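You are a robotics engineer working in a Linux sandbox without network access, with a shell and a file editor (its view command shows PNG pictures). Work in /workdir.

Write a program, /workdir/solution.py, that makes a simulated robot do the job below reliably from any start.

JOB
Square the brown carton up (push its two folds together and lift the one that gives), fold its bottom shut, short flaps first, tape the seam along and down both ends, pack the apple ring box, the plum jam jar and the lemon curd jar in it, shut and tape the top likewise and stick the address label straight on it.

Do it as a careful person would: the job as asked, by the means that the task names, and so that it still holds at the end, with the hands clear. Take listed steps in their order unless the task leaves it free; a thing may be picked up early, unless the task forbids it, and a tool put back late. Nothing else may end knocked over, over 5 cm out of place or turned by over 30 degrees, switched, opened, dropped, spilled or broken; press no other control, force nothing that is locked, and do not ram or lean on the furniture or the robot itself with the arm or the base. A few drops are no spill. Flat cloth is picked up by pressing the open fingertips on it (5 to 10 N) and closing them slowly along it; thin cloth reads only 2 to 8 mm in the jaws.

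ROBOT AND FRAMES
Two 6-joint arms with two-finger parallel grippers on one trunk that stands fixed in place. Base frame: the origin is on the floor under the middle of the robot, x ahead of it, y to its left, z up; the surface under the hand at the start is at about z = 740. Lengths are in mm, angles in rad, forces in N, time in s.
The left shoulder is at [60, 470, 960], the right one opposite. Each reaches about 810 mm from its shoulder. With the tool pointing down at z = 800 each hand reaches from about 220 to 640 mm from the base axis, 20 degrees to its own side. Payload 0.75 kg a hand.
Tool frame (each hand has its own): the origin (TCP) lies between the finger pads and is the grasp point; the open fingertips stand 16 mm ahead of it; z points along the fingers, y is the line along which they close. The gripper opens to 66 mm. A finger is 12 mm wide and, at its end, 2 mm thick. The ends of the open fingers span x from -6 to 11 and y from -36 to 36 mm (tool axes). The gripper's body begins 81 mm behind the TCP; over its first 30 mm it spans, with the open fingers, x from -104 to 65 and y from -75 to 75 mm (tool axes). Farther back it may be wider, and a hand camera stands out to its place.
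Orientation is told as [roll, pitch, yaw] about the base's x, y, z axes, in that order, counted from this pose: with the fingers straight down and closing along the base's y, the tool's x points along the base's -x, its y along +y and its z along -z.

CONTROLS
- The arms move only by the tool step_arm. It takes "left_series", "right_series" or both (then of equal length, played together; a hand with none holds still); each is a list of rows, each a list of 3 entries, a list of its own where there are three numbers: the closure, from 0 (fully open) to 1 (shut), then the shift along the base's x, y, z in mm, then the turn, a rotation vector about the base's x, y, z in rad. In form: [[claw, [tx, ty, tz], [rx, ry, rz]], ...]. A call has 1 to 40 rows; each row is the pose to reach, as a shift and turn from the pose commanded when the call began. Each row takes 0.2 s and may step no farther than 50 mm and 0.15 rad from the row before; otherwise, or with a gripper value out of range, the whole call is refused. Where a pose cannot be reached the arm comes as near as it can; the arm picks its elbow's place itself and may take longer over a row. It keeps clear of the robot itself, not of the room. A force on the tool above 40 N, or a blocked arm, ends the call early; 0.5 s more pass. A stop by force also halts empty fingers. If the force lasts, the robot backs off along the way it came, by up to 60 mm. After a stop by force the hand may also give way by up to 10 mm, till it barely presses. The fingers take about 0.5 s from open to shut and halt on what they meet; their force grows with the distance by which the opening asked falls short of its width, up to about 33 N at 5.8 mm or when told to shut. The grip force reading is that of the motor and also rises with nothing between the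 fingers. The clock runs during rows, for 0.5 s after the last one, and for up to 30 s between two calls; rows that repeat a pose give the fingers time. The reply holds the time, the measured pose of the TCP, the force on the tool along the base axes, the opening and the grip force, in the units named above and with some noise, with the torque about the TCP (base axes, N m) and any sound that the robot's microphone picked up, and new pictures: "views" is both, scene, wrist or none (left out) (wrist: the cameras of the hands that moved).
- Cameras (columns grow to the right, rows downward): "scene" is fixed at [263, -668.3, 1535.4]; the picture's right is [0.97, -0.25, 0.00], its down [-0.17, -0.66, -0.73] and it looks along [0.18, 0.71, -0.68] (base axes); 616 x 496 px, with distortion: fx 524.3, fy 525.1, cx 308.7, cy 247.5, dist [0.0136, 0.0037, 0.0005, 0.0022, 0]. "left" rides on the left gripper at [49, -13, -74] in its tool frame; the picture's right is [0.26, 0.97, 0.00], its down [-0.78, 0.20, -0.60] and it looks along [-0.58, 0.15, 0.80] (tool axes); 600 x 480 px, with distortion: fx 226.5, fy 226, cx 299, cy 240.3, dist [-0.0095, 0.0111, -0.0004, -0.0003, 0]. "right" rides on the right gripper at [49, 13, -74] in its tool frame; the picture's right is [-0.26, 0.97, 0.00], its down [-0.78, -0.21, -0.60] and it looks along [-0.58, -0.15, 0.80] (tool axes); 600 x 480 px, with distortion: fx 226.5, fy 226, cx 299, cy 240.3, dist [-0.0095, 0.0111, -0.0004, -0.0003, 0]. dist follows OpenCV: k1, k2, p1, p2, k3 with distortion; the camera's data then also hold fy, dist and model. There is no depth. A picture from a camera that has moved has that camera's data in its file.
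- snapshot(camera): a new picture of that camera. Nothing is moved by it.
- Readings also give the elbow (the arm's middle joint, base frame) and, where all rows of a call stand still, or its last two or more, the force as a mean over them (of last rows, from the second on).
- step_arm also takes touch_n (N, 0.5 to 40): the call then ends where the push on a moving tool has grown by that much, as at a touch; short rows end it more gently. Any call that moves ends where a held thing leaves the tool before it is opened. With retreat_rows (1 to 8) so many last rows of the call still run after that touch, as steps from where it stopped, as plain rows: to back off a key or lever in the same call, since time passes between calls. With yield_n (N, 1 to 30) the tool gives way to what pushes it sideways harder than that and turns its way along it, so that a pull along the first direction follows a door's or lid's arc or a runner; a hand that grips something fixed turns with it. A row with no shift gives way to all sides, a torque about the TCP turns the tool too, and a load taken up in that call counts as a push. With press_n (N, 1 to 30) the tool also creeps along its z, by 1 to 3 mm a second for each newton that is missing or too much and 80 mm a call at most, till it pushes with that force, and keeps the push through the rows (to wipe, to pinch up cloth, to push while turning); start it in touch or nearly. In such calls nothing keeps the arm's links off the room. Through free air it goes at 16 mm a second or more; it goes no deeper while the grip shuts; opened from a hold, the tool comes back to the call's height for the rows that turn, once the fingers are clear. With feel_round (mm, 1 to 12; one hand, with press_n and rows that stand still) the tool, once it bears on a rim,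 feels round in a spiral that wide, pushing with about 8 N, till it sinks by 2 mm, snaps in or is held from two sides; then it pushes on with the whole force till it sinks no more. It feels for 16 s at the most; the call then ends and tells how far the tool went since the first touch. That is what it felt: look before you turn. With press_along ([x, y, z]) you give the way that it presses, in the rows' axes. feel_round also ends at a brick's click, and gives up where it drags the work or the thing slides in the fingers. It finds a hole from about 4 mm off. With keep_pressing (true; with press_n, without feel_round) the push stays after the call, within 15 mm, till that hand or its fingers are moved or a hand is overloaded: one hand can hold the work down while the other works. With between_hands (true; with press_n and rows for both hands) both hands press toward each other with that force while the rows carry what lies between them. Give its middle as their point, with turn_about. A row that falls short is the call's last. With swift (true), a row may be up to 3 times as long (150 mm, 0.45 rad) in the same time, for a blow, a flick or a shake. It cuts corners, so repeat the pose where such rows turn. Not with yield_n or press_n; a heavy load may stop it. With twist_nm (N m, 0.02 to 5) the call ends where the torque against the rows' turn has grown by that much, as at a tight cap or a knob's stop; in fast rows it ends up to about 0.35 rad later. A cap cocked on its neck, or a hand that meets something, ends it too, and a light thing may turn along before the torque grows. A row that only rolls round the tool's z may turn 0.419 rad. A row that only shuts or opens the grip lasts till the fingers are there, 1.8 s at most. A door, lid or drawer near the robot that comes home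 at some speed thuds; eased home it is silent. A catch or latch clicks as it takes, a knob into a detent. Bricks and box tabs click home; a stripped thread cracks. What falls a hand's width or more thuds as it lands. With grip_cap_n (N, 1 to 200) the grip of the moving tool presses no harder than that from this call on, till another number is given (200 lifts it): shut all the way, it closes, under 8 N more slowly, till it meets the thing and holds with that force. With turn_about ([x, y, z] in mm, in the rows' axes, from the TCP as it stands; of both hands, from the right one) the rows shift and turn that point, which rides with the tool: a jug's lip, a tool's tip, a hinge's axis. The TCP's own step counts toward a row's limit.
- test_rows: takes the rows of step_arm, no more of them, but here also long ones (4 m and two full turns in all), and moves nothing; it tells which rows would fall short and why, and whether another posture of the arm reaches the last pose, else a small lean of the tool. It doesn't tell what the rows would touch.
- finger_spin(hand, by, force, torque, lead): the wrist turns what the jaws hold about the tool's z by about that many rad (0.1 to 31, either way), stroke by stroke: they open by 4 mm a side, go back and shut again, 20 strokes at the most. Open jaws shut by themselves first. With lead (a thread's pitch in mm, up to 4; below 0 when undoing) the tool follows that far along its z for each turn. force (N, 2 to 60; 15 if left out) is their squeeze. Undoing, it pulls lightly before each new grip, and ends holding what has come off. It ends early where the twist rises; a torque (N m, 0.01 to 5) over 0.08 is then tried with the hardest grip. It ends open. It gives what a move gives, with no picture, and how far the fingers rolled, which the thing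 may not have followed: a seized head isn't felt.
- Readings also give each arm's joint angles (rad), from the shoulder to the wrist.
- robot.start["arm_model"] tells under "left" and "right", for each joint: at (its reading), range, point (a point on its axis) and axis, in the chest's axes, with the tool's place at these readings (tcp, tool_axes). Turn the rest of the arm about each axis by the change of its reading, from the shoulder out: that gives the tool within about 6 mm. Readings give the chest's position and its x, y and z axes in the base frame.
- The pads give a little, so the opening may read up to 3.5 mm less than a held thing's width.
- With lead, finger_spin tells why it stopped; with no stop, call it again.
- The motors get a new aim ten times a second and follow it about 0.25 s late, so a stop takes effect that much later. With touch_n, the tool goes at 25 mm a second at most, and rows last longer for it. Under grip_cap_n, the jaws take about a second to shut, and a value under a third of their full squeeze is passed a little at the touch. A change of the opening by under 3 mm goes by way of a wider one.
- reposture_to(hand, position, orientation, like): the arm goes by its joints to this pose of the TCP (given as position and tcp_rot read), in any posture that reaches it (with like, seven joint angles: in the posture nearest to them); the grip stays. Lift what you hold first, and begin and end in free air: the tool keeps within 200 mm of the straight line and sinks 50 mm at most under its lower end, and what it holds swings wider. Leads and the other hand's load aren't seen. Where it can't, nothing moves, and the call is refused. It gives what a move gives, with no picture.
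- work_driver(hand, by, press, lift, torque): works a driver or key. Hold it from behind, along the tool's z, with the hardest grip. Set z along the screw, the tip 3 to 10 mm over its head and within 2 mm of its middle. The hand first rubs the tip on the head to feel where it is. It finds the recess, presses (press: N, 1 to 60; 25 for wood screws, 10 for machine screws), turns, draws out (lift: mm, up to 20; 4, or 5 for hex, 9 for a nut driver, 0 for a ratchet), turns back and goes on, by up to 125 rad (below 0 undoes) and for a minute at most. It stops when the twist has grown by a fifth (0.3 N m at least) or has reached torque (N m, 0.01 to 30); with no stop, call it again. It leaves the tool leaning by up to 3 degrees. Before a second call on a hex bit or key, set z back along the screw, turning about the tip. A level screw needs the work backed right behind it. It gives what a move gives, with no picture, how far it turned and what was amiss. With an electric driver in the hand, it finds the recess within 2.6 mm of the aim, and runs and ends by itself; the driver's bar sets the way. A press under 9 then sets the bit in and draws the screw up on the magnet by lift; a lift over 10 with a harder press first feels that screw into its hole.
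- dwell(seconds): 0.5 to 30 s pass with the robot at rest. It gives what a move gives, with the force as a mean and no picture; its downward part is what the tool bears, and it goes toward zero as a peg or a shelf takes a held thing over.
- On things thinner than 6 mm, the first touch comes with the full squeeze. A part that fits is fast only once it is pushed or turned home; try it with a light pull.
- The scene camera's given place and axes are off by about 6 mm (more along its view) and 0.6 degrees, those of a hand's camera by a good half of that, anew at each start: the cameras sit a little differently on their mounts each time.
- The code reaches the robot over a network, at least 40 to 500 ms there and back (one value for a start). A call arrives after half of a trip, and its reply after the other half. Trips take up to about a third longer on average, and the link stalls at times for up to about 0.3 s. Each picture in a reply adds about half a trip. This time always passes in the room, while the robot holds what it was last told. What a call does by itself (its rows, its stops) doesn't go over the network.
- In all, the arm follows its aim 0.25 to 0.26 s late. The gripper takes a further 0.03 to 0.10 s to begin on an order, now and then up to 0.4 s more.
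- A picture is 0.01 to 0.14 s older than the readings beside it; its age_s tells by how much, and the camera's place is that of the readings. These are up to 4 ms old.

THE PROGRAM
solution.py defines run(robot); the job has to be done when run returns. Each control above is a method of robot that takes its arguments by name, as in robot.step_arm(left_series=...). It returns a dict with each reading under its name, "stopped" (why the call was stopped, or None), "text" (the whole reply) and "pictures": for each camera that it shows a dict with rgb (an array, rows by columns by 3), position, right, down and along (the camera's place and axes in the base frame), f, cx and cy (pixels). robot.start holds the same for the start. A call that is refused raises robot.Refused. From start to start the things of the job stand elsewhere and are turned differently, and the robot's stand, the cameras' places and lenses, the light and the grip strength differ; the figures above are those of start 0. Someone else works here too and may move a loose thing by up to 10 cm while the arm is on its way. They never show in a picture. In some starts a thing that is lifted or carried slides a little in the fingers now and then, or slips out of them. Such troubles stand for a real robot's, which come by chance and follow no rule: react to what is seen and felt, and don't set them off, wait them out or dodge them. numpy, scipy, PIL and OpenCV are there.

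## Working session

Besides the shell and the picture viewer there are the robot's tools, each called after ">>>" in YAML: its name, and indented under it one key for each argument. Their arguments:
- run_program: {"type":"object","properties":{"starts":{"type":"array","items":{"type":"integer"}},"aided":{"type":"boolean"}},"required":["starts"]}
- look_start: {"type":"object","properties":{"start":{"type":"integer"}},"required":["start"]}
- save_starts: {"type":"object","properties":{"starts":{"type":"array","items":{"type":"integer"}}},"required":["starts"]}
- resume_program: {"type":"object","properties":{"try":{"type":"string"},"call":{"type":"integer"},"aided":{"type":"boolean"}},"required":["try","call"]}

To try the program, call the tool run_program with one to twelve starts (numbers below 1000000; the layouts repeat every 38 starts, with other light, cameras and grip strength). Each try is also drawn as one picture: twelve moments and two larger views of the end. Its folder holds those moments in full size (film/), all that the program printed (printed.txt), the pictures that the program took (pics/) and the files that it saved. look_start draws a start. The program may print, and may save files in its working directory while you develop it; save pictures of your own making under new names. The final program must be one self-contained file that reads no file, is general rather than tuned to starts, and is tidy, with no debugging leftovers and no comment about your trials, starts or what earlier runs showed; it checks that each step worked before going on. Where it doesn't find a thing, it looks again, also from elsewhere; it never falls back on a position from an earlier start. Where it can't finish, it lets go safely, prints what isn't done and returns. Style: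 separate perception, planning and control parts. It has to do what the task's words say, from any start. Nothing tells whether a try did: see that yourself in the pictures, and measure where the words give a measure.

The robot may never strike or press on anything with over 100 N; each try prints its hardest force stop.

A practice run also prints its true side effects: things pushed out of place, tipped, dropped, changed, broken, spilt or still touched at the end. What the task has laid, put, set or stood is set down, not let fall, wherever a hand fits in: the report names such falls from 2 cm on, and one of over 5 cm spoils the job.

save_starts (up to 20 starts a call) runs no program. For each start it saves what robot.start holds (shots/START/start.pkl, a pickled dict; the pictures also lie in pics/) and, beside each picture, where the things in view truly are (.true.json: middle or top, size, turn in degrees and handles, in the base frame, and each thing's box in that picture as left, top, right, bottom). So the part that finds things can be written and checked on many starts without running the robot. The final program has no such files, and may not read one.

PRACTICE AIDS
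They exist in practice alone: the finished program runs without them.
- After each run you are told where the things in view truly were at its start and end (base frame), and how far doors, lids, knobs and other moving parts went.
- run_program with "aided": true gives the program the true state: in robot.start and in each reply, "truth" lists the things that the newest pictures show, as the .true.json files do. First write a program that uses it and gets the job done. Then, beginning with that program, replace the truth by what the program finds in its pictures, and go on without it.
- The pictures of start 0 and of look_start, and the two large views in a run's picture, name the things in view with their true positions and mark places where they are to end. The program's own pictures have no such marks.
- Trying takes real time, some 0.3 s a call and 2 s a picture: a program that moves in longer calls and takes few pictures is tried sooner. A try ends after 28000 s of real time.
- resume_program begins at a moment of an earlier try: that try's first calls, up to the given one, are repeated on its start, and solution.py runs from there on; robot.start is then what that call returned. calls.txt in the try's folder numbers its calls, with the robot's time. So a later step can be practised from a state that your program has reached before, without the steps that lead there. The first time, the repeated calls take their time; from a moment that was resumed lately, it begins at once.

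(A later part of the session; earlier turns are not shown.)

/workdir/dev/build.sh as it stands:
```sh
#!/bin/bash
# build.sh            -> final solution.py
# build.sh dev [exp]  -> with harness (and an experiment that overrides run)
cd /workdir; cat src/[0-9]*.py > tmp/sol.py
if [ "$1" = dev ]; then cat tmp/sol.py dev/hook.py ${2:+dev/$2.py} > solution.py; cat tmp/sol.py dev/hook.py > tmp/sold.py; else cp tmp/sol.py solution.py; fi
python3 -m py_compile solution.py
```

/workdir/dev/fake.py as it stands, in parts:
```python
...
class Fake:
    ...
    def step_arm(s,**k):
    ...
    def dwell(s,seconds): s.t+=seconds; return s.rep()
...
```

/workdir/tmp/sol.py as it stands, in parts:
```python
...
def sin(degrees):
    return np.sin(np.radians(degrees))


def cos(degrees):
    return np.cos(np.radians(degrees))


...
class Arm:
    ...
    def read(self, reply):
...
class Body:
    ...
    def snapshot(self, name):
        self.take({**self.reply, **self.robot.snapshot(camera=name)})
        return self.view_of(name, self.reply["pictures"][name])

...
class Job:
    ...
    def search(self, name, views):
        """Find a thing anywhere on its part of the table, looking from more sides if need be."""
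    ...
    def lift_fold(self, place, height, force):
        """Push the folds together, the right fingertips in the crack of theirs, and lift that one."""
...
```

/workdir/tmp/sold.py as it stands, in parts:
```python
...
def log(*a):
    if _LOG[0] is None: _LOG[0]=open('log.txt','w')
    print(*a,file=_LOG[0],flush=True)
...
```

```bash
cd /workdir; for d in runs/072_start*; do s=${d#runs/072_start}; mkdir -p data/072/$s; cp $d/log.txt $d/views.pkl $d/state.pkl $d/film.png data/072/$s/ 2>/dev/null; done; du -sh data/072; for s in 52 74 46; do echo "-- $s"; W=150 tmp/L 072_start$s 'fold_far_flap' | tail -14; done; ls runs/072_start52/pics | tail -4
```

```text
302M	data/072
-- 52
 #151 fold_far_f:2155 l[345 -126 904] m[-9 -7 9] F[-2 2 16] g0 r[372 -150 898] m[1 5 8] F[4 -1 8] g65
 #152 fold_far_f:2158 l[318 -118 945] m[-10 -6 4] F[2 -7 -2] g0 r[367 -147 895] m[6 2 11] F[1 0 5] g65
 #153 fold_far_f:2159 l[248 -99 987] m[-7 -3 2] F[1 -6 -2] g0 r[367 -147 894] m[6 2 11] F[2 1 6] g65
 < fold_far_flap  [362 -118 871 -20 90] lb=110 rb=104
 > fold_left_flap #153 t=310
 carton #157 24 [369 -121 -20 1] moved [-8 1 -3] err [ 6.2 -3.3  0.1] share 0.65 n 220 (1, (103, 103, 0, 0), O) lb=111 rb=104
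 #158 fold_left_:2171 l[390 -3 969] m[0 1 -2] F[-2 3 0] g66 r[367 -147 893] m[6 3 13] F[2 0 5] g65
 #159 fold_left_:2176 l[380 -20 966] m[6 5 0] F[-4 6 2] g66 r[367 -147 893] m[6 2 13] F[1 -2 5] g65
 #160 fold_left_:2176 l[379 -31 965] m[1 -0 -0] F[-4 8 3] g66 r[368 -148 893] m[5 3 13] F[1 -3 4] g65
 #161 fold_left_:2176 l[373 -49 957] m[1 0 -1] F[-4 7 4] g66 r[368 -149 893] m[5 4 13] F[1 -3 5] g65
 carton #164 24 [370 -123 -21 0] moved [1 -2 -0] err [ 6.  -2.5 -0.2] share 0.58 n 216 (1, (103, 103, None, 0), O) fb=30 lb=111 rb=104 bt=2
 #165 fold_left_:2176 l[371 -63 950] m[-1 1 -9] F[-4 10 9] g66 r[370 -150 892] m[4 5 13] F[2 -3 4] g64
 #166 fold_left_:2176 l[371 -69 950] m[-2 2 -24] F[-4 10 22] g64 r[372 -153 892] m[1 8 13] F[1 -6 2] g65
FAIL the left flap does not fold fold_shut:2113/fold_left_flap:2180/require:1616
-- 74
 #134 fold_far_f:2158 l[313 -115 948] m[-5 -4 1] F[2 -7 -2] g0 r[364 -145 895] m[8 1 11] F[1 1 6] g66
 #135 fold_far_f:2159 l[248 -93 984] m[-6 -3 5] F[1 -7 -0] g0 r[364 -145 895] m[8 1 11] F[2 1 6] g66
 < fold_far_flap  [370 -120 871 -22 90] lb=109 rb=107 bt=2
 > fold_left_flap #135 t=288
 carton #139 24 [368 -124 -22 0] moved [-8 -2 -3] err [-0.6 -3.3 -0.7] share 0.67 n 207 (1, (103, 103, 0, 0), O) lb=109 rb=107 bt=2
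 #140 fold_left_:2171 l[394 -6 967] m[0 -0 -1] F[-4 4 0] g66 r[363 -146 893] m[9 1 12] F[2 2 5] g66
 #141 fold_left_:2176 l[381 -23 966] m[9 5 0] F[-3 7 1] g66 r[363 -145 893] m[10 1 13] F[2 -0 5] g66
 #142 fold_left_:2176 l[384 -33 966] m[-1 -1 -1] F[-2 7 2] g66 r[363 -145 893] m[10 1 13] F[0 -2 4] g66
 #143 fold_left_:2176 l[379 -51 958] m[-3 -0 -2] F[-2 8 3] g66 r[363 -145 893] m[10 1 13] F[-0 -1 4] g66
 carton #146 24 [368 -129 -22 -1] moved [-0 -5 0] err [-0.3 -1.2 -1.1] share 0.42 n 153 (1, (103, 103, None, 0), O) fb=24 lb=109 rb=108 bt=6
 carton #146 45 [368 -129 -22 -1] moved [-0 -5 0] err [-0.3 -1.2 -1.1] share 0.43 n 156 (1, (103, 103, None, 0), O) fb=24 lb=109 rb=108 bt=6
 #147 fold_left_:2176 l[374 -68 946] m[-3 -0 -5] F[-3 8 6] g66 r[363 -146 893] m[10 1 13] F[1 -0 5] g66
 #148 fold_left_:2176 l[372 -76 945] m[-3 3 -20] F[1 3 17] g65 r[362 -147 892] m[11 3 13] F[-2 -4 2] g66
FAIL the left flap does not fold fold_shut:2113/fold_left_flap:2180/require:1616
-- 46
 #619 fold_far_f:2155 l[381 -49 830] m[-1 1 6] F[-2 6 17] g0 r[422 -78 823] m[4 1 4] F[-4 -5 15] g66
 #620 fold_far_f:2158 l[356 -35 869] m[-1 2 1] F[4 -5 -3] g0 r[422 -78 823] m[4 1 4] F[-4 -6 15] g66
 #621 fold_far_f:2159 l[297 -1 910] m[-2 3 0] F[2 -4 -3] g0 r[422 -78 823] m[4 1 4] F[-4 -6 15] g66
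 < fold_far_flap  [432 -54 792 -30 90] bb=90 fb=90 lb=90 rb=90 lt=102 rt=101
 > fold_left_flap #621 t=1265
 carton #625 24 [434 -55 -30 -2] moved [-0 1 0] err [ 2.  -1.3 -0.1] share 0.69 n 118 (3, S, (103, 103, 0, 0)) bb=90 fb=90 lb=90 rb=90 lt=102 rt=101
 #626 fold_left_:2171 l[475 59 887] m[0 -1 1] F[3 -1 1] g64 r[422 -78 823] m[4 1 4] F[-3 -4 16] g66
 #627 fold_left_:2176 l[462 42 886] m[8 5 2] F[-1 4 -1] g64 r[422 -78 823] m[4 1 4] F[-4 -7 16] g66
 #628 fold_left_:2176 l[460 35 887] m[-0 -3 -1] F[-5 8 -0] g64 r[422 -78 823] m[4 1 4] F[-2 -4 15] g66
 #629 fold_left_:2176 l[453 16 880] m[-1 -0 -2] F[-6 8 3] g64 r[422 -78 823] m[4 1 4] F[1 -4 16] g66
 carton #632 24 [436 -56 -30 -2] moved [2 -2 0] err [ 4.3 -3.  -0. ] share 0.52 n 92 (3, S, (103, 103, None, 0)) bb=90 fb=90 lb=90 rb=90 ft=29 lt=102 
 #633 fold_left_:2176 l[450 5 870] m[-3 -1 -8] F[-6 12 11] g64 r[422 -78 823] m[3 1 5] F[-0 -2 14] g66
 #634 fold_left_:2176 l[459 5 865] m[-14 -6 -18] F[-0 9 20] g65 r[423 -78 823] m[3 1 5] F[0 -3 13] g66
FAIL the left flap does not fold fold_shut:2113/fold_left_flap:2180/require:1616
192_left.json
192_left.png
193_right.json
193_right.png
```

```bash
cd /workdir; cat tmp/grid.py; ls runs/072_start52/pics | tail -7;  ls runs/072_start46/pics | tail -7; f=$(ls runs/072_start52/pics/*.png | tail -3); g=$(ls runs/072_start46/pics/*.png | tail -3); python3 tmp/grid.py tmp/g.png 3 1 $f $g
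```

```text
#!/usr/bin/env python3
# usage: grid.py out cols scale files...   (wrist pictures are turned upright)
import sys,cv2,numpy as np,os
out,cols,sc=sys.argv[1],int(sys.argv[2]),float(sys.argv[3])
ims=[]
for f in sys.argv[4:]:
    im=cv2.imread(f)
    if im is None: print('missing',f); continue
    b=os.path.basename(f)
    if ('_left' in b or '_right' in b): im=im[::-1,::-1].copy()
    im=cv2.resize(im,None,fx=sc,fy=sc,interpolation=cv2.INTER_CUBIC if sc>1 else cv2.INTER_AREA)
    cv2.putText(im,b[:-4],(4,16),0,0.55,(0,255,255),1,cv2.LINE_AA)
    ims.append(im)
H=max(i.shape[0] for i in ims);W=max(i.shape[1] for i in ims)
ims=[cv2.copyMakeBorder(i,0,H-i.shape[0],0,W-i.shape[1],0) for i in ims]
while len(ims)%cols: ims.append(np.zeros_like(ims[0]))
cv2.imwrite(out,np.vstack([np.hstack(ims[k:k+cols]) for k in range(0,len(ims),cols)]))
188_right.png
191_scene.json
191_scene.png
192_left.json
192_left.png
193_right.json
193_right.png
661_right.png
664_scene.json
664_scene.png
665_left.json
665_left.png
666_right.json
666_right.png
```

View /workdir/tmp/g.png

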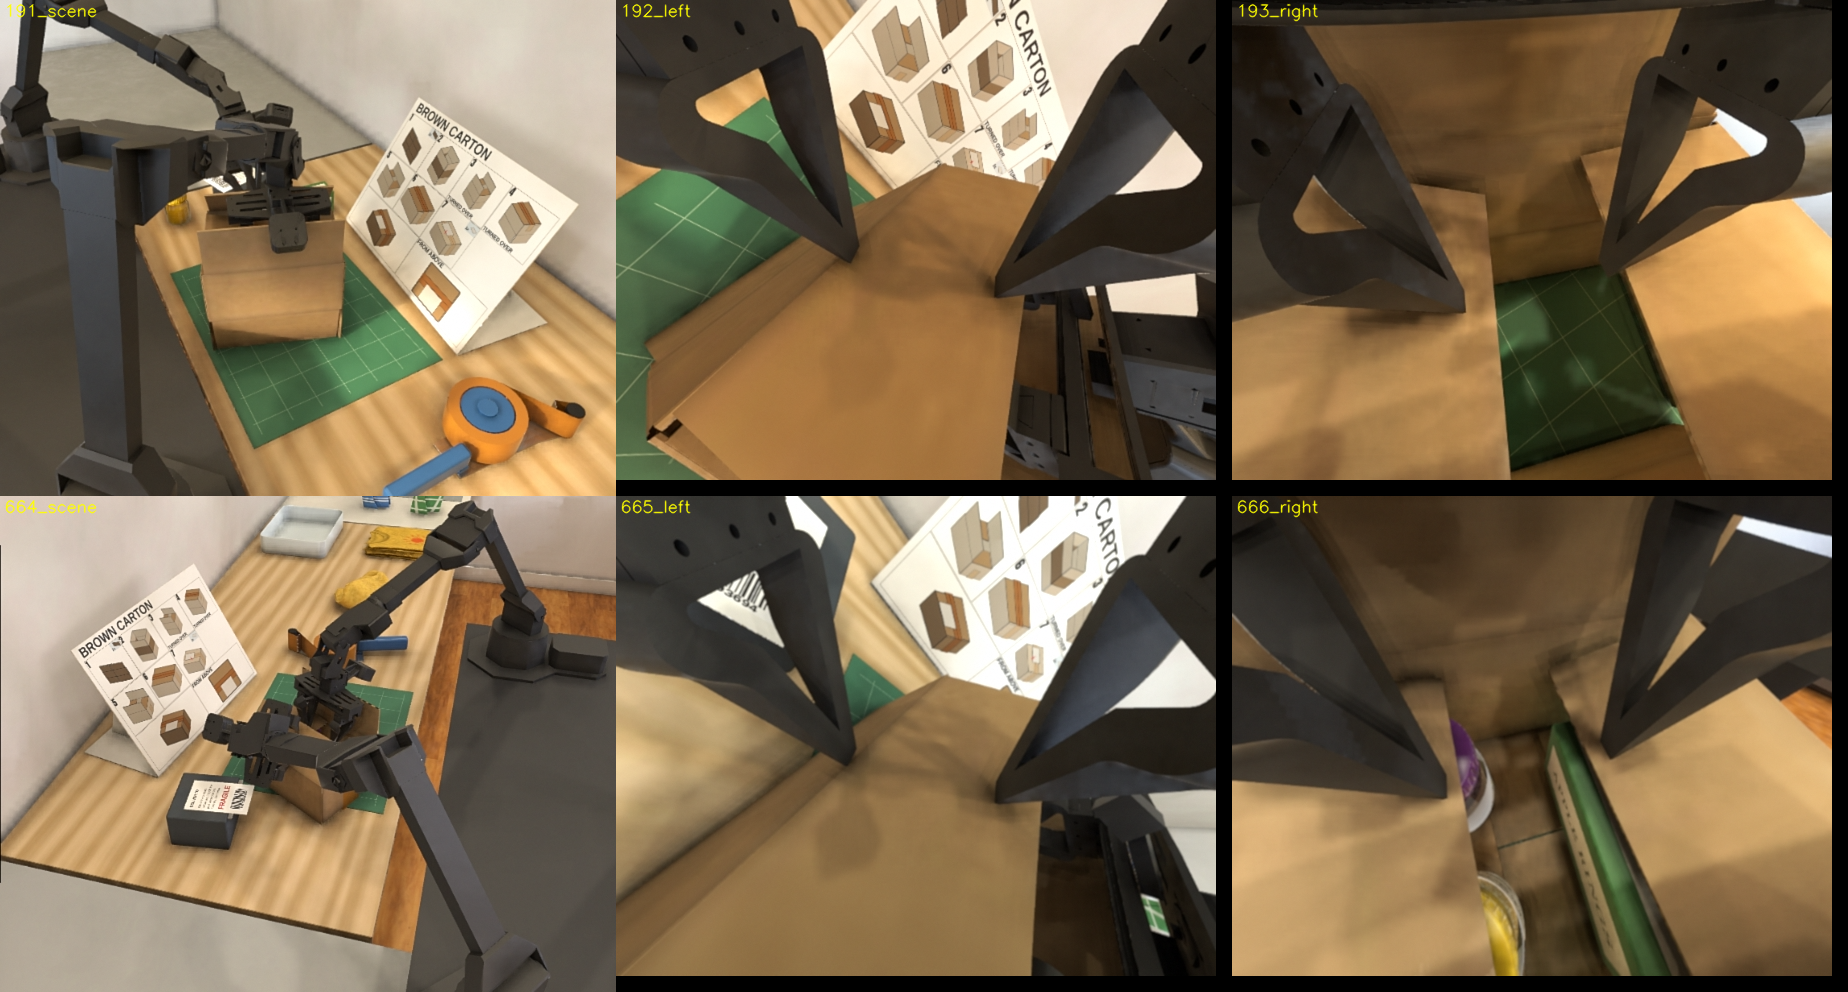

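```bash
cd /workdir; for s in 45 61; do echo "-- $s"; W=170 tmp/L 072_start$s '== 2' | tail -22; done; echo; W=170 tmp/L 068_start45 '== 2' | sed -n 5,24p
```

```text
-- 45
 find #94 plum jam jar [439 152 0] err [ 2.6 -3.6 -0. ] true [436 156 -167 775 0]
 find #94 lemon curd jar [331 59 0] err [ 2.9 -1.9  0. ] true [328 61 164 775 0]
 find #94 apple ring box [328 140 0] err [ 3.7 -1.4  0.3] true [324 141 -180 771 0]
 < look_round  [420 -250 748 -78 0] lw=2
 < make_room  [420 -250 748 -78 0] lw=2
 find #100 flat carton [424 -253 -78] err [ 4.  -2.3 -0. ] true [420 -250 -78 744 0]
 < reach_for_folds  [420 -250 748 -78 0] lw=2
 > lift_fold #100 t=240 [424 -253 -78] 6.8 16
 #101 lift_fold:1996 l[382 -53 756] m[-0 -1 5] F[-5 7 2] g39 r[467 -444 765] m[-2 -2 -3] F[-4 0 1] g40
 #102 lift_fold:1997 l[386 -61 741] m[-3 0 -4] F[-8 13 11] g39 r[462 -441 751] m[1 -1 -2] F[-0 -0 2] g40
 #103 settle:1426 l[386 -61 741] m[-3 0 -4] F[-8 14 11] g39 r[465 -441 749] m[-2 -1 0] F[-3 1 1] g40
 #104 settle:1426 l[386 -61 741] m[-3 0 -4] F[-8 11 11] g39 r[462 -440 747] m[1 -1 1] F[6 -1 -1] g40
 #105 lift_fold:1999 l[388 -64 741] m[-5 1 -4] F[-6 17 9] g39 r[461 -437 748] m[2 2 1] F[3 -10 -2] g40
 #106 lift_fold:2004 l[390 -66 741] m[-6 2 -4] F[-2 11 8] g39 r[460 -436 773] m[2 1 2] F[6 -14 -2] g40
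 #107 lift_fold:2004 l[389 -66 741] m[-6 2 -4] F[-3 16 10] g39 r[460 -427 802] m[2 -5 -2] F[5 -16 2] g40
 < lift_fold  [420 -248 776 -77 0] lw=22
 #108 squeeze:1959 l[384 -62 740] m[-1 0 10] F[6 -1 -4] g40 r[455 -409 830] m[3 -5 -2] F[6 -10 2] g40
 #109 squeeze:1959 l[380 -60 741] m[3 -5 35] F[16 -16 -9] g40 r[452 -395 847] m[4 -6 -0] F[5 -8 2] g40
 txt #110 stops so far: 1 | stopped in row 7 (left hand): the arm was blocked (hand on something outside); the commanded pose is now the measured one
 txt #111 stops so far: 1
 #111 squeeze:1959 l[378 -59 745] m[0 0 0] F[3 -2 -0] g39 r[452 -395 852] m[0 0 0] F[0 -2 1] g40
FAIL stopped in row 7 (left hand): the arm was blocked (hand on something outside); the commanded pose is now the measured one square_up:1978/squeeze:1959/go:2592/go:1486
-- 61
 find #93 plum jam jar [534 153 0] err [-5.7 -2.2  0. ] true [540 155 -87 775 0]
 find #93 lemon curd jar [394 154 0] err [-5.1 -3.9  0. ] true [399 158 -88 775 0]
 find #93 apple ring box [464 131 -91] err [-4.9 -0.  -0.5] true [469 131 -91 771 0]
 < look_round  [448 -214 748 89 0] lw=2
 < make_room  [448 -214 748 89 0] lw=2
 find #98 flat carton [445 -215 -91] err [-3.2 -0.8  0. ] true [449 -214 -91 744 0]
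 < reach_for_folds  [448 -214 748 89 0] lw=2
 > lift_fold #98 t=226 [445 -215 -91] 6.8 16
 #99 lift_fold:1996 l[452 -12 760] m[-3 0 0] F[-6 6 2] g40 r[443 -412 762] m[-1 -0 0] F[-3 2 2] g40
 #100 lift_fold:1997 l[450 -21 740] m[-1 3 -4] F[-6 6 4] g40 r[443 -408 748] m[-1 0 0] F[-2 0 2] g40
 #101 settle:1426 l[450 -21 740] m[-1 3 -4] F[-5 7 3] g40 r[441 -408 748] m[1 -0 1] F[2 -1 -1] g40
 #102 settle:1426 l[450 -21 740] m[-1 3 -4] F[-4 6 3] g40 r[442 -408 748] m[0 0 0] F[-1 1 -2] g40
 #103 lift_fold:1999 l[452 -23 741] m[-3 1 -4] F[6 4 9] g40 r[441 -402 749] m[1 1 0] F[3 -11 -3] g40
 #104 lift_fold:2004 l[452 -22 741] m[-3 1 -4] F[-4 16 5] g40 r[441 -399 775] m[1 -2 0] F[3 -13 -2] g40
 #105 lift_fold:2004 l[452 -22 741] m[-3 1 -4] F[1 14 7] g40 r[441 -391 803] m[1 -7 -2] F[2 -15 -0] g39
 < lift_fold  [448 -210 774 89 2] lw=18
 #106 squeeze:1959 l[447 -20 742] m[2 0 8] F[11 -2 -4] g40 r[440 -375 830] m[3 -5 -2] F[-1 -10 2] g40
 #107 squeeze:1959 l[439 -20 743] m[9 -3 33] F[19 -12 -9] g40 r[442 -361 849] m[1 -5 -2] F[-1 -8 2] g40
 txt #108 stops so far: 1 | stopped in row 6 (left hand): the arm was blocked (hand on something outside); the commanded pose is now the measured one
 txt #109 stops so far: 1
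 #109 squeeze:1959 l[438 -18 747] m[0 0 0] F[2 -1 -1] g40 r[444 -363 854] m[0 0 0] F[-2 -2 0] g40
FAIL stopped in row 6 (left hand): the arm was blocked (hand on something outside); the commanded pose is now the measured one square_up:1978/squeeze:1959/go:2592/go:1486

 find #82 flat carton [423 -252 -78] err [ 5.  -3.1  0. ] true [418 -249 -78 744 0]
 > lift_fold #82 t=223 [423 -252 -78] 6.8 16
 #83 lift_fold:1919 l[377 -54 758] m[4 1 3] F[-4 6 1] g40 r[464 -446 764] m[-0 -0 -2] F[-4 0 2] g39
 #84 lift_fold:1920 l[385 -62 741] m[-3 2 -4] F[-9 13 10] g40 r[462 -441 750] m[1 -0 -1] F[0 -1 2] g39
 #85 settle:1412 l[385 -62 741] m[-3 2 -4] F[-9 13 10] g40 r[465 -441 749] m[-3 0 0] F[-3 2 2] g39
 #86 settle:1412 l[385 -63 741] m[-3 2 -4] F[-9 12 10] g40 r[461 -441 748] m[2 -1 1] F[5 -1 -3] g39
 #87 lift_fold:1922 l[388 -64 741] m[-5 1 -4] F[-5 14 8] g40 r[459 -437 748] m[2 2 1] F[5 -10 -2] g39
 #88 lift_fold:1927 l[389 -65 741] m[-6 1 -4] F[-7 20 10] g40 r[460 -434 775] m[2 -0 -0] F[6 -14 -2] g39
 #89 lift_fold:1927 l[388 -65 740] m[-6 2 -4] F[-3 13 10] g40 r[459 -425 804] m[2 -7 -4] F[6 -16 2] g39
 < lift_fold  [419 -246 776 -77 0] lw=22
 #90 squeeze:1878 l[384 -62 741] m[-2 -0 10] F[7 -2 -5] g40 r[454 -409 831] m[3 -5 -2] F[6 -10 1] g39
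 #91 squeeze:1878 l[382 -63 764] m[1 -1 12] F[5 -2 -4] g40 r[450 -396 849] m[4 -5 -2] F[4 -8 3] g39
 #92 squeeze:1878 l[387 -82 827] m[-1 -2 8] F[0 5 -2] g40 r[450 -393 853] m[3 -2 -1] F[2 -7 1] g39
 #93 squeeze:1878 l[395 -117 876] m[-1 -1 6] F[5 -4 -1] g40 r[444 -361 880] m[3 -5 -3] F[4 -5 2] g39
 #94 squeeze:1878 l[405 -158 911] m[-2 -2 5] F[-6 14 3] g40 r[432 -312 900] m[5 -3 -1] F[6 -8 -1] g39
 #95 squeeze:1878 l[406 -158 920] m[-3 -2 16] F[-1 7 -3] g40 r[432 -313 916] m[4 -2 2] F[2 -7 -4] g39
 #96 squeeze:1878 l[391 79 928] m[1 0 8] F[6 4 -2] g40 r[385 -78 916] m[7 -2 2] F[-5 -11 -1] g39
 #97 squeeze:1878 l[393 79 912] m[-1 0 4] F[1 8 4] g40 r[385 -78 897] m[7 -2 1] F[-2 -10 4] g39
 #98 squeeze:1878 l[390 45 928] m[2 1 5] F[-4 5 2] g40 r[385 -127 876] m[7 -4 -0] F[0 -1 2] g39
 #99 squeeze:1878 l[392 22 938] m[-0 -0 5] F[-4 4 2] g40 r[388 -172 833] m[4 -3 -1] F[1 1 2] g39
```

```bash
cd /workdir; f=$(ls runs/072_start45/pics/*.png | tail -3); g=$(ls runs/072_start61/pics/*.png | tail -3); python3 tmp/grid.py tmp/g.png 3 1 $f $g
```

```text
(no output)
```

View /workdir/tmp/g.png

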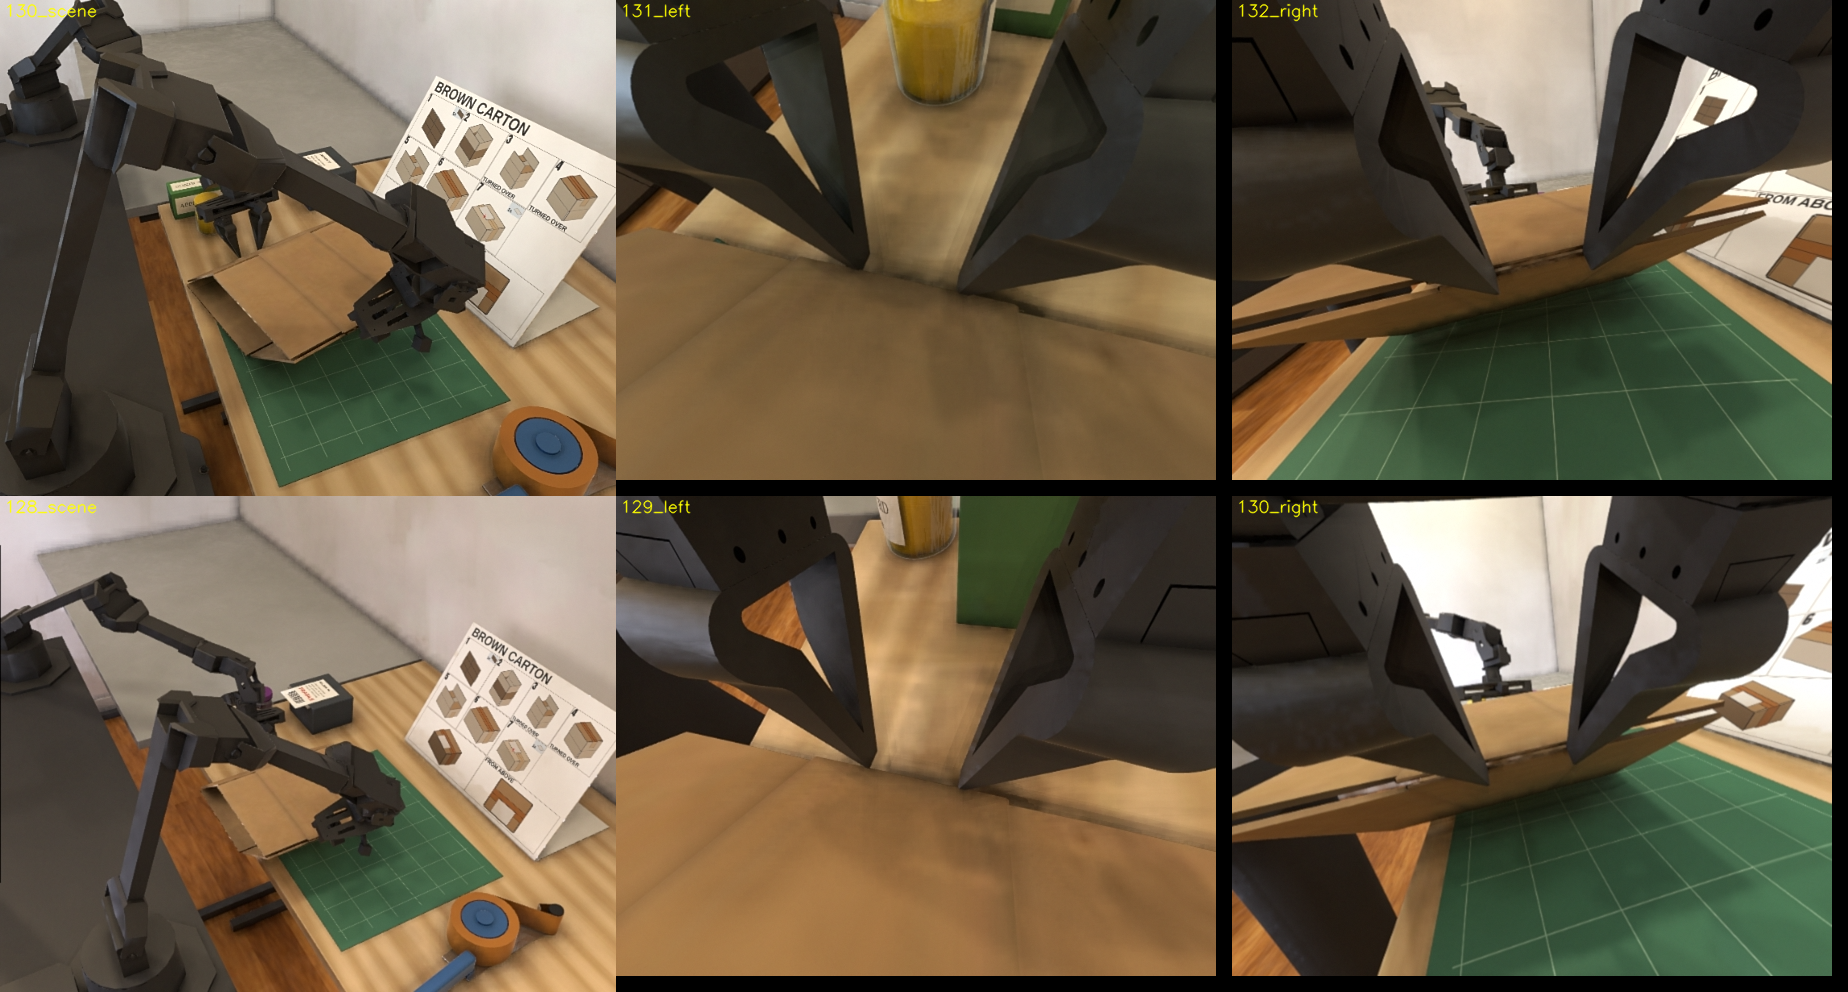

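```bash
cd /workdir; for s in 45 61; do grep ' cal ' data/072/$s/log.txt | cut -c1-100; done; python3 - <<'E'
import glob,re,numpy as np
for f in sorted(glob.glob('/workdir/runs/0[4-7]*/log.txt')):
    t=open(f).read()
    m=re.search(r'cal \[(.*?)\]',t); k=re.search(r'> lift_fold.*?\[(.*?)\]',t)
    if not(m and k): continue
    mat=np.array(m.group(1).split(),float); pl=np.array(k.group(1).split(),float)
    ls=re.findall(r'(lift_fold|squeeze):\d+ l\[(.*?)\] m\[(.*?)\] F\[(.*?)\]',t[k.start():])
    lf=[x for x in ls if x[0]=='lift_fold'][:5]; sq=[x for x in ls if x[0]=='squeeze'][:2]
    if len(lf)<5 or len(sq)<2: continue
    tip=np.array(lf[-1][1].split(),float); a=np.radians(mat[2]); d=tip[:2]-mat[:2]
    print(f[14:-8],'mat',mat,'yaw',pl[2],'tip',tip,'past %.0f'%(d@[-np.sin(a),np.cos(a)]-210),'F',lf[-1][3],'|',sq[0][2],'|',sq[1][2])
E
```

```text
     cal [ 446. -298.    0.] [176, 190, 211, 134, 197, 97, 87, 160, 118, 184, 122, 102, 163, 0, 298,
     cal [ 538.3 -296.5    0. ] [173, 136, 146, 121, 144, 66, 113, 145, 146, 175, 159, 163, 97, 59, 
057_start0 mat [ 444.9 -146.7    0. ] yaw -88.0 tip [422.  67. 742.] past 4 F -2 18 10 | 0 -2 5 | 3 1 2
057_start10 mat [439.9 -97.1   0. ] yaw -99.0 tip [400.  73. 743.] past -40 F 1 15 11 | 3 2 5 | 3 2 2
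057_start12 mat [ 488.8 -247.5    0. ] yaw -91.0 tip [404. -55. 743.] past -18 F -4 20 10 | 1 1 7 | 4 -4 32
057_start19 mat [ 440.8 -198.9    0. ] yaw -96.0 tip [426. -29. 744.] past -40 F 3 12 13 | 1 0 5 | 4 2 3
057_start2 mat [ 446.1 -197.4    0. ] yaw -104.0 tip [449.  -2. 743.] past -15 F 1 16 6 | 2 -0 6 | 2 1 1
057_start33 mat [ 439.8 -247.     0. ] yaw -86.0 tip [375. -58. 742.] past -21 F -1 12 3 | 5 2 4 | 5 3 2
058_start0 mat [ 445.  -146.8    0. ] yaw -88.0 tip [413.  64. 743.] past 1 F -4 16 4 | 5 1 8 | 4 2 6
058_start10 mat [440.  -96.9   0. ] yaw -99.0 tip [391.  74. 743.] past -39 F 1 12 3 | 9 2 7 | 7 1 4
058_start12 mat [ 488.  -247.8    0. ] yaw -91.0 tip [404. -49. 744.] past -11 F -5 21 0 | 0 -2 7 | 5 -6 32
058_start19 mat [ 440.9 -198.8    0. ] yaw -96.0 tip [387. -60. 746.] past -71 F -4 8 1 | 40 31 0 | 32 25 1
058_start2 mat [ 446.2 -197.1    0. ] yaw -110.0 tip [484.  48. 744.] past 35 F 2 14 0 | 4 1 6 | 4 1 4
058_start33 mat [ 439.6 -246.8    0. ] yaw -75.0 tip [361. -21. 752.] past 16 F 2 -3 1 | 12 18 -7 | 9 14 -5
068_start40 mat [ 446.7 -197.3    0. ] yaw -90.0 tip [426. -33. 742.] past -46 F -2 19 10 | 0 -0 8 | 1 -0 8
068_start45 mat [ 445.9 -298.2    0. ] yaw -78.0 tip [388. -65. 740.] past 23 F -3 13 10 | -2 -0 10 | 1 -1 12
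068_start46 mat [ 445.1 -198.8    0. ] yaw -97.0 tip [405. -35. 743.] past -46 F 5 11 6 | 1 0 4 | 3 0 2
068_start51 mat [ 440.1 -197.7    0. ] yaw -98.0 tip [390. -47. 744.] past -59 F 1 -0 1 | 38 35 -4 | 29 28 -5
068_start52 mat [ 395. -151.    0.] yaw -86.0 tip [355.  14. 743.] past -45 F -5 20 11 | 0 -2 7 | 2 -1 7
068_start57 mat [ 440.2 -199.8    0. ] yaw -96.0 tip [431. -34. 744.] past -44 F 5 11 12 | -1 -1 7 | 1 -0 7
068_start62 mat [384.4 -96.4   0. ] yaw -89.0 tip [364.  86. 742.] past -28 F -0 17 13 | 2 -2 6 | 1 -2 5
068_start66 mat [ 446.8 -194.7    0. ] yaw -82.0 tip [380. -26. 743.] past -41 F -6 22 13 | -2 -1 7 | -1 -1 7
068_start69 mat [ 500.  -198.2    0. ] yaw -83.0 tip [441. -20. 742.] past -32 F -7 20 10 | 0 -0 9 | 1 -1 7
072_start40 mat [ 446.7 -197.9    0. ] yaw -97.0 tip [411. -21. 742.] past -33 F -0 18 10 | -1 -1 8 | 1 -0 7
072_start45 mat [ 446. -298.    0.] yaw -78.0 tip [389. -66. 741.] past 22 F -3 16 10 | -1 0 10 | 3 -5 35
072_start46 mat [ 444.4 -199.3    0. ] yaw -97.0 tip [425.  33. 741.] past 22 F 2 12 6 | 5 2 5 | 4 3 2
072_start51 mat [ 439.7 -198.8    0. ] yaw -98.0 tip [403.   6. 743.] past -5 F -2 6 3 | 34 33 -3 | 4 -2 6
072_start52 mat [ 397.5 -149.9    0. ] yaw -86.0 tip [354.  14. 742.] past -46 F -4 19 12 | 1 -2 7 | 1 -0 6
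072_start61 mat [ 538.3 -296.5    0. ] yaw -91.0 tip [452. -22. 741.] past 64 F 1 14 7 | 2 0 8 | 9 -3 33
072_start62 mat [384.7 -96.4   0. ] yaw -89.0 tip [366.  84. 742.] past -30 F -1 15 13 | 3 1 4 | 3 1 4
072_start68 mat [ 444.3 -244.5    0. ] yaw -82.0 tip [379. -13. 741.] past 22 F -6 20 9 | -1 -1 10 | -0 -0 8
072_start70 mat [ 493.8 -195.6    0. ] yaw -97.0 tip [412.  51. 741.] past 37 F -0 15 6 | 2 -1 5 | 3 -1 3
072_start74 mat [ 490.9 -149.6    0. ] yaw -82.0 tip [391.  20. 744.] past -40 F -4 16 9 | 3 0 4 | 1 2 2
```

```bash
cd /workdir; ls runs/072_start61; sed -n 104,110p runs/072_start61/calls.txt | cut -c1-600; sed -n 1,220p src/0_geometry.py | sed -n '/^class Chain/,$p'
```

```text
calls.txt
film
film.png
log.txt
pics
printed.txt
solution.py
state.pkl
views.pkl
104 235.8 s step_arm
105 237.4 s step_arm
106 239.0 s step_arm
107 240.4 s step_arm
108 242.1 s step_arm
109 243.7 s dwell
110 243.8 s snapshot
class Chain:
    """Kinematics of one arm: joint readings to the tool's pose and back."""

    LOW = vec(-3.054, -1.815, 0.035, -3.054, -1.833, -3.054)
    HIGH = vec(3.054, 1.222, 3.107, 3.054, 2.199, 3.054)
    UPPER_ARM, FOREARM, HAND = vec(60, 0, 300), 300.0, 200.0

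    def __init__(self, hand, offsets=np.zeros(6), shift=ZERO):
        self.sign = -1 if hand == LEFT else 1
        self.offsets = offsets
        self.shoulder = vec(60, -470 * self.sign, 960) + shift

    def links(self, q):
        """Elbow, wrist, tool centre and tool axes, for one posture or an array of them."""
        q = np.moveaxis(q + self.offsets, -1, 0)
        upper = about(2, self.sign * q[0]) @ about(1, q[1])
        fore = upper @ about(1, q[2])
        R = fore @ about(2, self.sign * q[3]) @ about(1, q[4]) @ about(2, self.sign * q[5])
        elbow = self.shoulder + upper @ self.UPPER_ARM
        wrist = elbow + fore[..., 2] * self.FOREARM
        return elbow, wrist, wrist + R[..., 2] * self.HAND, R

    def pose(self, q):
        return Pose(*self.links(q)[2:])

    def solve(self, pose, flipped):
        """Joint readings for a pose with the wrist bent one way or the other, or None."""
        w = pose.p - pose.R[:, 2] * self.HAND - self.shoulder
        upper, crook = norm(self.UPPER_ARM), np.arctan2(self.UPPER_ARM[0], self.UPPER_ARM[2])
        cosine = (w @ w - upper ** 2 - self.FOREARM ** 2) / (2 * upper * self.FOREARM)
        if abs(cosine) > 1:
            return None
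        bend, waist = np.arccos(cosine), np.arctan2(w[1], w[0])
        shoulder = (np.arctan2(np.hypot(w[0], w[1]), w[2]) - crook
                    - np.arctan2(self.FOREARM * np.sin(bend), upper + self.FOREARM * cosine))
        M = (about(2, waist) @ about(1, shoulder + bend + crook)).T @ pose.R
        roll, twist = np.arctan2(M[1, 2], M[0, 2]), np.arctan2(M[2, 1], -M[2, 0])
        pitch = np.arccos(np.clip(M[2, 2], -1, 1))
        if flipped:
            roll, pitch, twist = roll + np.pi, -pitch, twist + np.pi
        q = vec(self.sign * waist, shoulder, bend + crook, self.sign * roll, pitch, self.sign * twist)
        return wrapped(q - self.offsets, 2 * np.pi)

    def nearest(self, pose, near):
        found = [q for q in (self.solve(pose, False), self.solve(pose, True)) if q is not None]
        return min(found, key=lambda q: np.abs(q - near).sum(), default=None)

    def room(self, q):
        """How far a posture is from the nearest joint limit."""
        return -1.0 if q is None else float(min((q - self.LOW).min(), (self.HIGH - q).min()))

    def balls(self, q, hand_balls):
        """Middles and radii of balls that cover the arm and its hand."""
        elbow, wrist, p, R = self.links(np.atleast_2d(q))
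        k = np.linspace(0, 1, 7)[:, None]
        middles = np.concatenate([self.shoulder + k[3:6] * (elbow - self.shoulder)[:, None],
                                  elbow[:, None] + k * (wrist - elbow)[:, None],
                                  p[:, None] + hand_balls[:, :3] @ R.transpose(0, 2, 1)], axis=1)
        return middles, np.r_[np.full(10, 38.0), hand_balls[:, 3]]


def gripper_balls(hand, gap):
    """Balls (x, y, z, radius; tool frame) that cover a gripper and its cameras."""
    half = gap / 2
    balls = [(0, 0, -180, 30), (0, 0, -140, 30), (0, 0, -100, 30), (-80, 0, -120, 33),
             (-45, 0, -118, 20), (52, -13 if hand == LEFT else 13, -79, 19)]
    for s in (1, -1):
        balls += [(0, 58 * s, -93, 25), (0, 30 * s, -93, 25), (0, (half + 10) * s, -55, 26),
                  (1, (half + 7) * s, -27, 18), (2, (half + 4) * s, -6, 11),
                  (2.7, (half + 1) * s, 10, 6.5)]
    return np.array(balls, float)


def distances(points, thing):
    """Signed distances of points from a box."""
    out = np.abs((points - thing.centre) @ thing.R) - thing.half
    return np.linalg.norm(np.maximum(out, 0), axis=-1) + np.minimum(out.max(axis=-1), 0)
```

```bash
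cd /workdir; cat > dev/x4.py <<'E'
def run(robot):
    def show(t,o):
        print(t,'L',o['left_position'],o['left_tcp_rot'],'q',np.degrees(o['left_joint angles']),'F',o['left_wrist_force'],'M',o['left_moment'],'g',o['left_finger_gap'],o['left_grasp_force'],o.get('stopped'))
    show('start',robot.start)
    show('dwell',robot.dwell(seconds=2))
    for c in ('scene','left','right'): robot.snapshot(camera=c)
    z=[0,0,0]
    show('right back',robot.step_arm(right_series=[[.4,[0,-8*i,0],z] for i in (1,2,3,4,4,4)]))
    show('right back',robot.step_arm(right_series=[[.4,[0,-8*i,0],z] for i in (1,2,3,4,4,4)],views='both'))
E
dev/build.sh dev x4
```

```text
(no output)
```

>>> resume_program:
  try: "072_start61"
  call: 107

```text
start 61: the program ran to its end; ended at 246 s after 6 calls; force stops 0; side effects: none; picture: runs/073_start61/film.png
truly, at the start (base frame, mm): brown carton middle [522.0, -217.0, 744.0], turned -90.0 degrees; apple ring box middle [599.0, -63.0, 772.0], turned 172.0 degrees; brown carton inside top [480.0, -217.0, 825.0], turned -90.0 degrees; plum jam jar middle [540.0, 155.0, 775.0], turned -87.0 degrees; lemon curd jar middle [399.0, 158.0, 775.0], turned -88.0 degrees; address label middle [632.0, 88.0, 815.0], turned -90.0 degrees; brown carton left bottom flap middle [437.0, -192.0, 750.0], turned to 0.0 degrees (shut 90.0, open 0.0); brown carton front bottom flap middle [433.0, -217.0, 744.0], turned to 0.0 degrees (shut 90.0, open 0.0); brown carton back bottom flap middle [433.0, -377.0, 753.0], turned to 0.0 degrees (shut 90.0, open 0.0); brown carton right bottom flap middle [437.0, -402.0, 747.0], turned to -0.0 degrees (shut 90.0, open 0.0); brown carton left wall middle [522.0, -192.0, 750.0],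 turned to 2.0 degrees (shut 90.0, open 0.0); brown carton back wall middle [522.0, -377.0, 753.0], turned to 178.0 degrees (shut 90.0, open 0.0); brown carton right wall middle [522.0, -402.0, 747.0], turned to 2.0 degrees (shut 90.0, open 0.0); label feeder middle [658.0, 88.0, 777.0], turned -90.0 degrees; brown carton left top flap middle [607.0, -192.0, 750.0], turned to 0.0 degrees (shut 90.0, open 0.0); brown carton front top flap middle [611.0, -217.0, 744.0], turned to 0.0 degrees (shut 90.0, open 0.0)
truly, at the end (base frame, mm): apple ring box middle [467.0, 130.0, 771.0], turned -91.0 degrees; brown carton inside top [378.0, -158.0, 825.0], turned -88.0 degrees; plum jam jar middle [540.0, 155.0, 775.0], turned -87.0 degrees; lemon curd jar middle [399.0, 158.0, 775.0], turned -88.0 degrees; address label middle [632.0, 88.0, 815.0], turned -90.0 degrees; brown carton left wall middle [420.0, -130.0, 761.0], turned to 9.7 degrees (shut 90.0, open 0.0); brown carton left top flap middle [504.0, -128.0, 761.0], turned to 0.0 degrees (shut 90.0, open 0.0); brown carton left bottom flap middle [335.0, -133.0, 761.0], turned to 0.0 degrees (shut 90.0, open 0.0); brown carton right wall middle [426.0, -341.0, 757.0], turned to 9.7 degrees (shut 90.0, open 0.0); brown carton back wall middle [425.0, -314.0, 775.0], turned to 170.3 degrees (shut 90.0, open 0.0); brown carton right top flap middle [511.0, -338.0, 757.0], turned to -0.0 degrees (shut 90.0, open 0.0); brown carton back top flap middle [514.0, -311.0, 775.0], turned to 0.0 degrees (shut 90.0, open 0.0); brown carton front bottom flap middle [332.0, -159.0, 744.0], turned to 0.1 degrees (shut 90.0, open 0.0); brown carton right bottom flap middle [341.0, -343.0, 757.0], turned to -0.0 degrees (shut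 90.0, open 0.0); brown carton back bottom flap middle [336.0, -317.0, 775.0], turned to 0.0 degrees (shut 90.0, open 0.0); blue tape gun middle [551.0, -608.0, 769.0], turned 10.0 degrees
truly, parts that move: brown carton left bottom flap turns from 90 (shut) to 0 (open) degrees: 0 at the start, 0 to 0 on the way, 0 at the end; brown carton front bottom flap turns from 90 (shut) to 0 (open) degrees: 0 at the start, 0 to 0.1 on the way, 0.1 at the end; brown carton back bottom flap turns from 90 (shut) to 0 (open) degrees: 0 at the start, 0 to 0 on the way, 0 at the end; brown carton right bottom flap turns from 90 (shut) to 0 (open) degrees: -0 at the start, -0 to -0 on the way, -0 at the end; brown carton left wall turns from 90 (shut) to 0 (open) degrees: 2 at the start, 2 to 41.8 on the way, 9.7 at the end; brown carton back wall turns from 90 (shut) to 0 (open) degrees: 178 at the start, 138.2 to 178 on the way, 170.3 at the end; brown carton right wall turns from 90 (shut) to 0 (open) degrees: 2 at the start, 2 to 41.8 on the way, 9.7 at the end; brown carton left top flap turns from 90 (shut) to 0 (open) degrees: 0 at the start, 0 to 0 on the way, 0 at the end
start L [442.4, -20.1, 759.9] [0.0, 0.304, 1.553] q [ 48.3  62.    0.   47.   13.8  58.7 131.3] F [19.6, -10.8, -9.3] M [0.12, -0.11, 0.18] g 40.2 1.2 None
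dwell L [441.9, -20.0, 760.4] [0.002, 0.304, 1.553] q [ 48.3  61.9   0.   47.2  13.9  58.7 131.3] F [16.2, -10.0, -10.5] M [0.07, -0.11, 0.18] g 39.8 0.6 None
right back L [423.2, -34.4, 761.9] [0.005, 0.312, 1.512] q [ 50.3  61.7   0.   47.3  14.6  58.8 130.6] F [13.7, -13.8, -10.5] M [0.13, 0.04, 0.02] g 39.8 0.1 None
right back L [422.9, -46.6, 793.8] [-0.029, 0.354, 1.484] q [ 50.9  58.8   0.   47.3  14.9  58.7 130.2] F [3.8, -3.7, -1.6] M [0.14, 0.05, -0.01] g 39.8 0.0 None
```

```bash
cd /workdir; cut -c1-330 data/072/55/log.txt | tail; cat runs/072_start55/calls.txt | tr '\n' ';'; f=$(ls runs/072_start55/pics/*.png | tail -3); python3 tmp/grid.py tmp/g.png 3 1 $f; echo; tail -12 data/072/53/log.txt | cut -c1-200;  grep ' cal ' data/072/53/log.txt
```

```text
== 0 find the things #0 t=0 real=0
> survey #0 t=0
   txt #13 stops so far: 1, the hardest at 40 N | stopped in row 40 (left hand): the force on the tool passed its limit at 40 N (the readings are from after the stop); the commanded pose is now the measured one
   txt #14 stops so far: 1, the hardest at 40 N
   txt #15 stops so far: 2, the hardest at 40 N | stopped in row 3 (left hand): the force on the tool passed its limit at 40 N (the readings are from after the stop); the commanded pose is now the measured one
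   txt #16 stops so far: 2, the hardest at 40 N
   txt #17 stops so far: 3, the hardest at 40 N | stopped in row 3 (left hand): the force on the tool passed its limit at 40 N (the readings are from after the stop); the commanded pose is now the measured one
   txt #18 stops so far: 3, the hardest at 40 N
FAIL stopped in row 3 (left hand): the force on the tool passed its limit at 40 N (the readings are from after the stop); the commanded pose is now the measured one survey:1685/tour:1668/travel:1556/follow:1576/swing:1590/play:1516/send:1541
1 0.2 s snapshot;2 5.4 s step_arm;3 6.6 s step_arm;4 9.3 s step_arm;5 10.5 s step_arm;6 10.8 s snapshot;7 17.1 s step_arm;8 17.4 s snapshot;9 21.1 s step_arm;10 21.4 s snapshot;11 24.3 s step_arm;12 24.6 s snapshot;13 34.1 s step_arm;14 35.9 s dwell;15 37.6 s step_arm;16 39.3 s dwell;17 40.7 s step_arm;18 42.5 s dwell;19 42.7 s snapshot;20 43.2 s snapshot;21 43.6 s snapshot;
< survey  [478 -254 748 76 0] lw=2
== 1 make room for the carton #41 t=96 real=251
> make_room #41 t=96
 > look_round #41 t=96
     find #46 flat carton [471 -254 -104] err [-6.3  0.2  0.1] true [478 -255 -104 744 0]
     find #46 tape gun [484 -606 3] err [-2.5  0.8 -0.4] true [486 -607 3 769 0]
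     find #46 address label [551 98 -6] err [-4.7  0.4 -0.1] true [556 98 -6 815 0]
     find #46 apple ring box [406 172 -7] err [-4.4 -0.   0.3] true [410 172 173 771 0]
     find #46 plum jam jar [413 61 -0] err [-5.2  0.6 -0. ] true [418 60 -163 775 0]
     find #46 lemon curd jar [324 23 -0] err [-5.3  0.2  0. ] true [329 23 147 775 0]
 < look_round  [478 -254 748 76 0] lw=2
FAIL there is no room to square the carton make_room:1906/require:1616
     cal [ 487.  -246.8    0. ] [209, 220, 99, 138, 115, 225, 65, 104, 108, 146, 158, 140, 100, 143, 275, 135, 115, 200]
```

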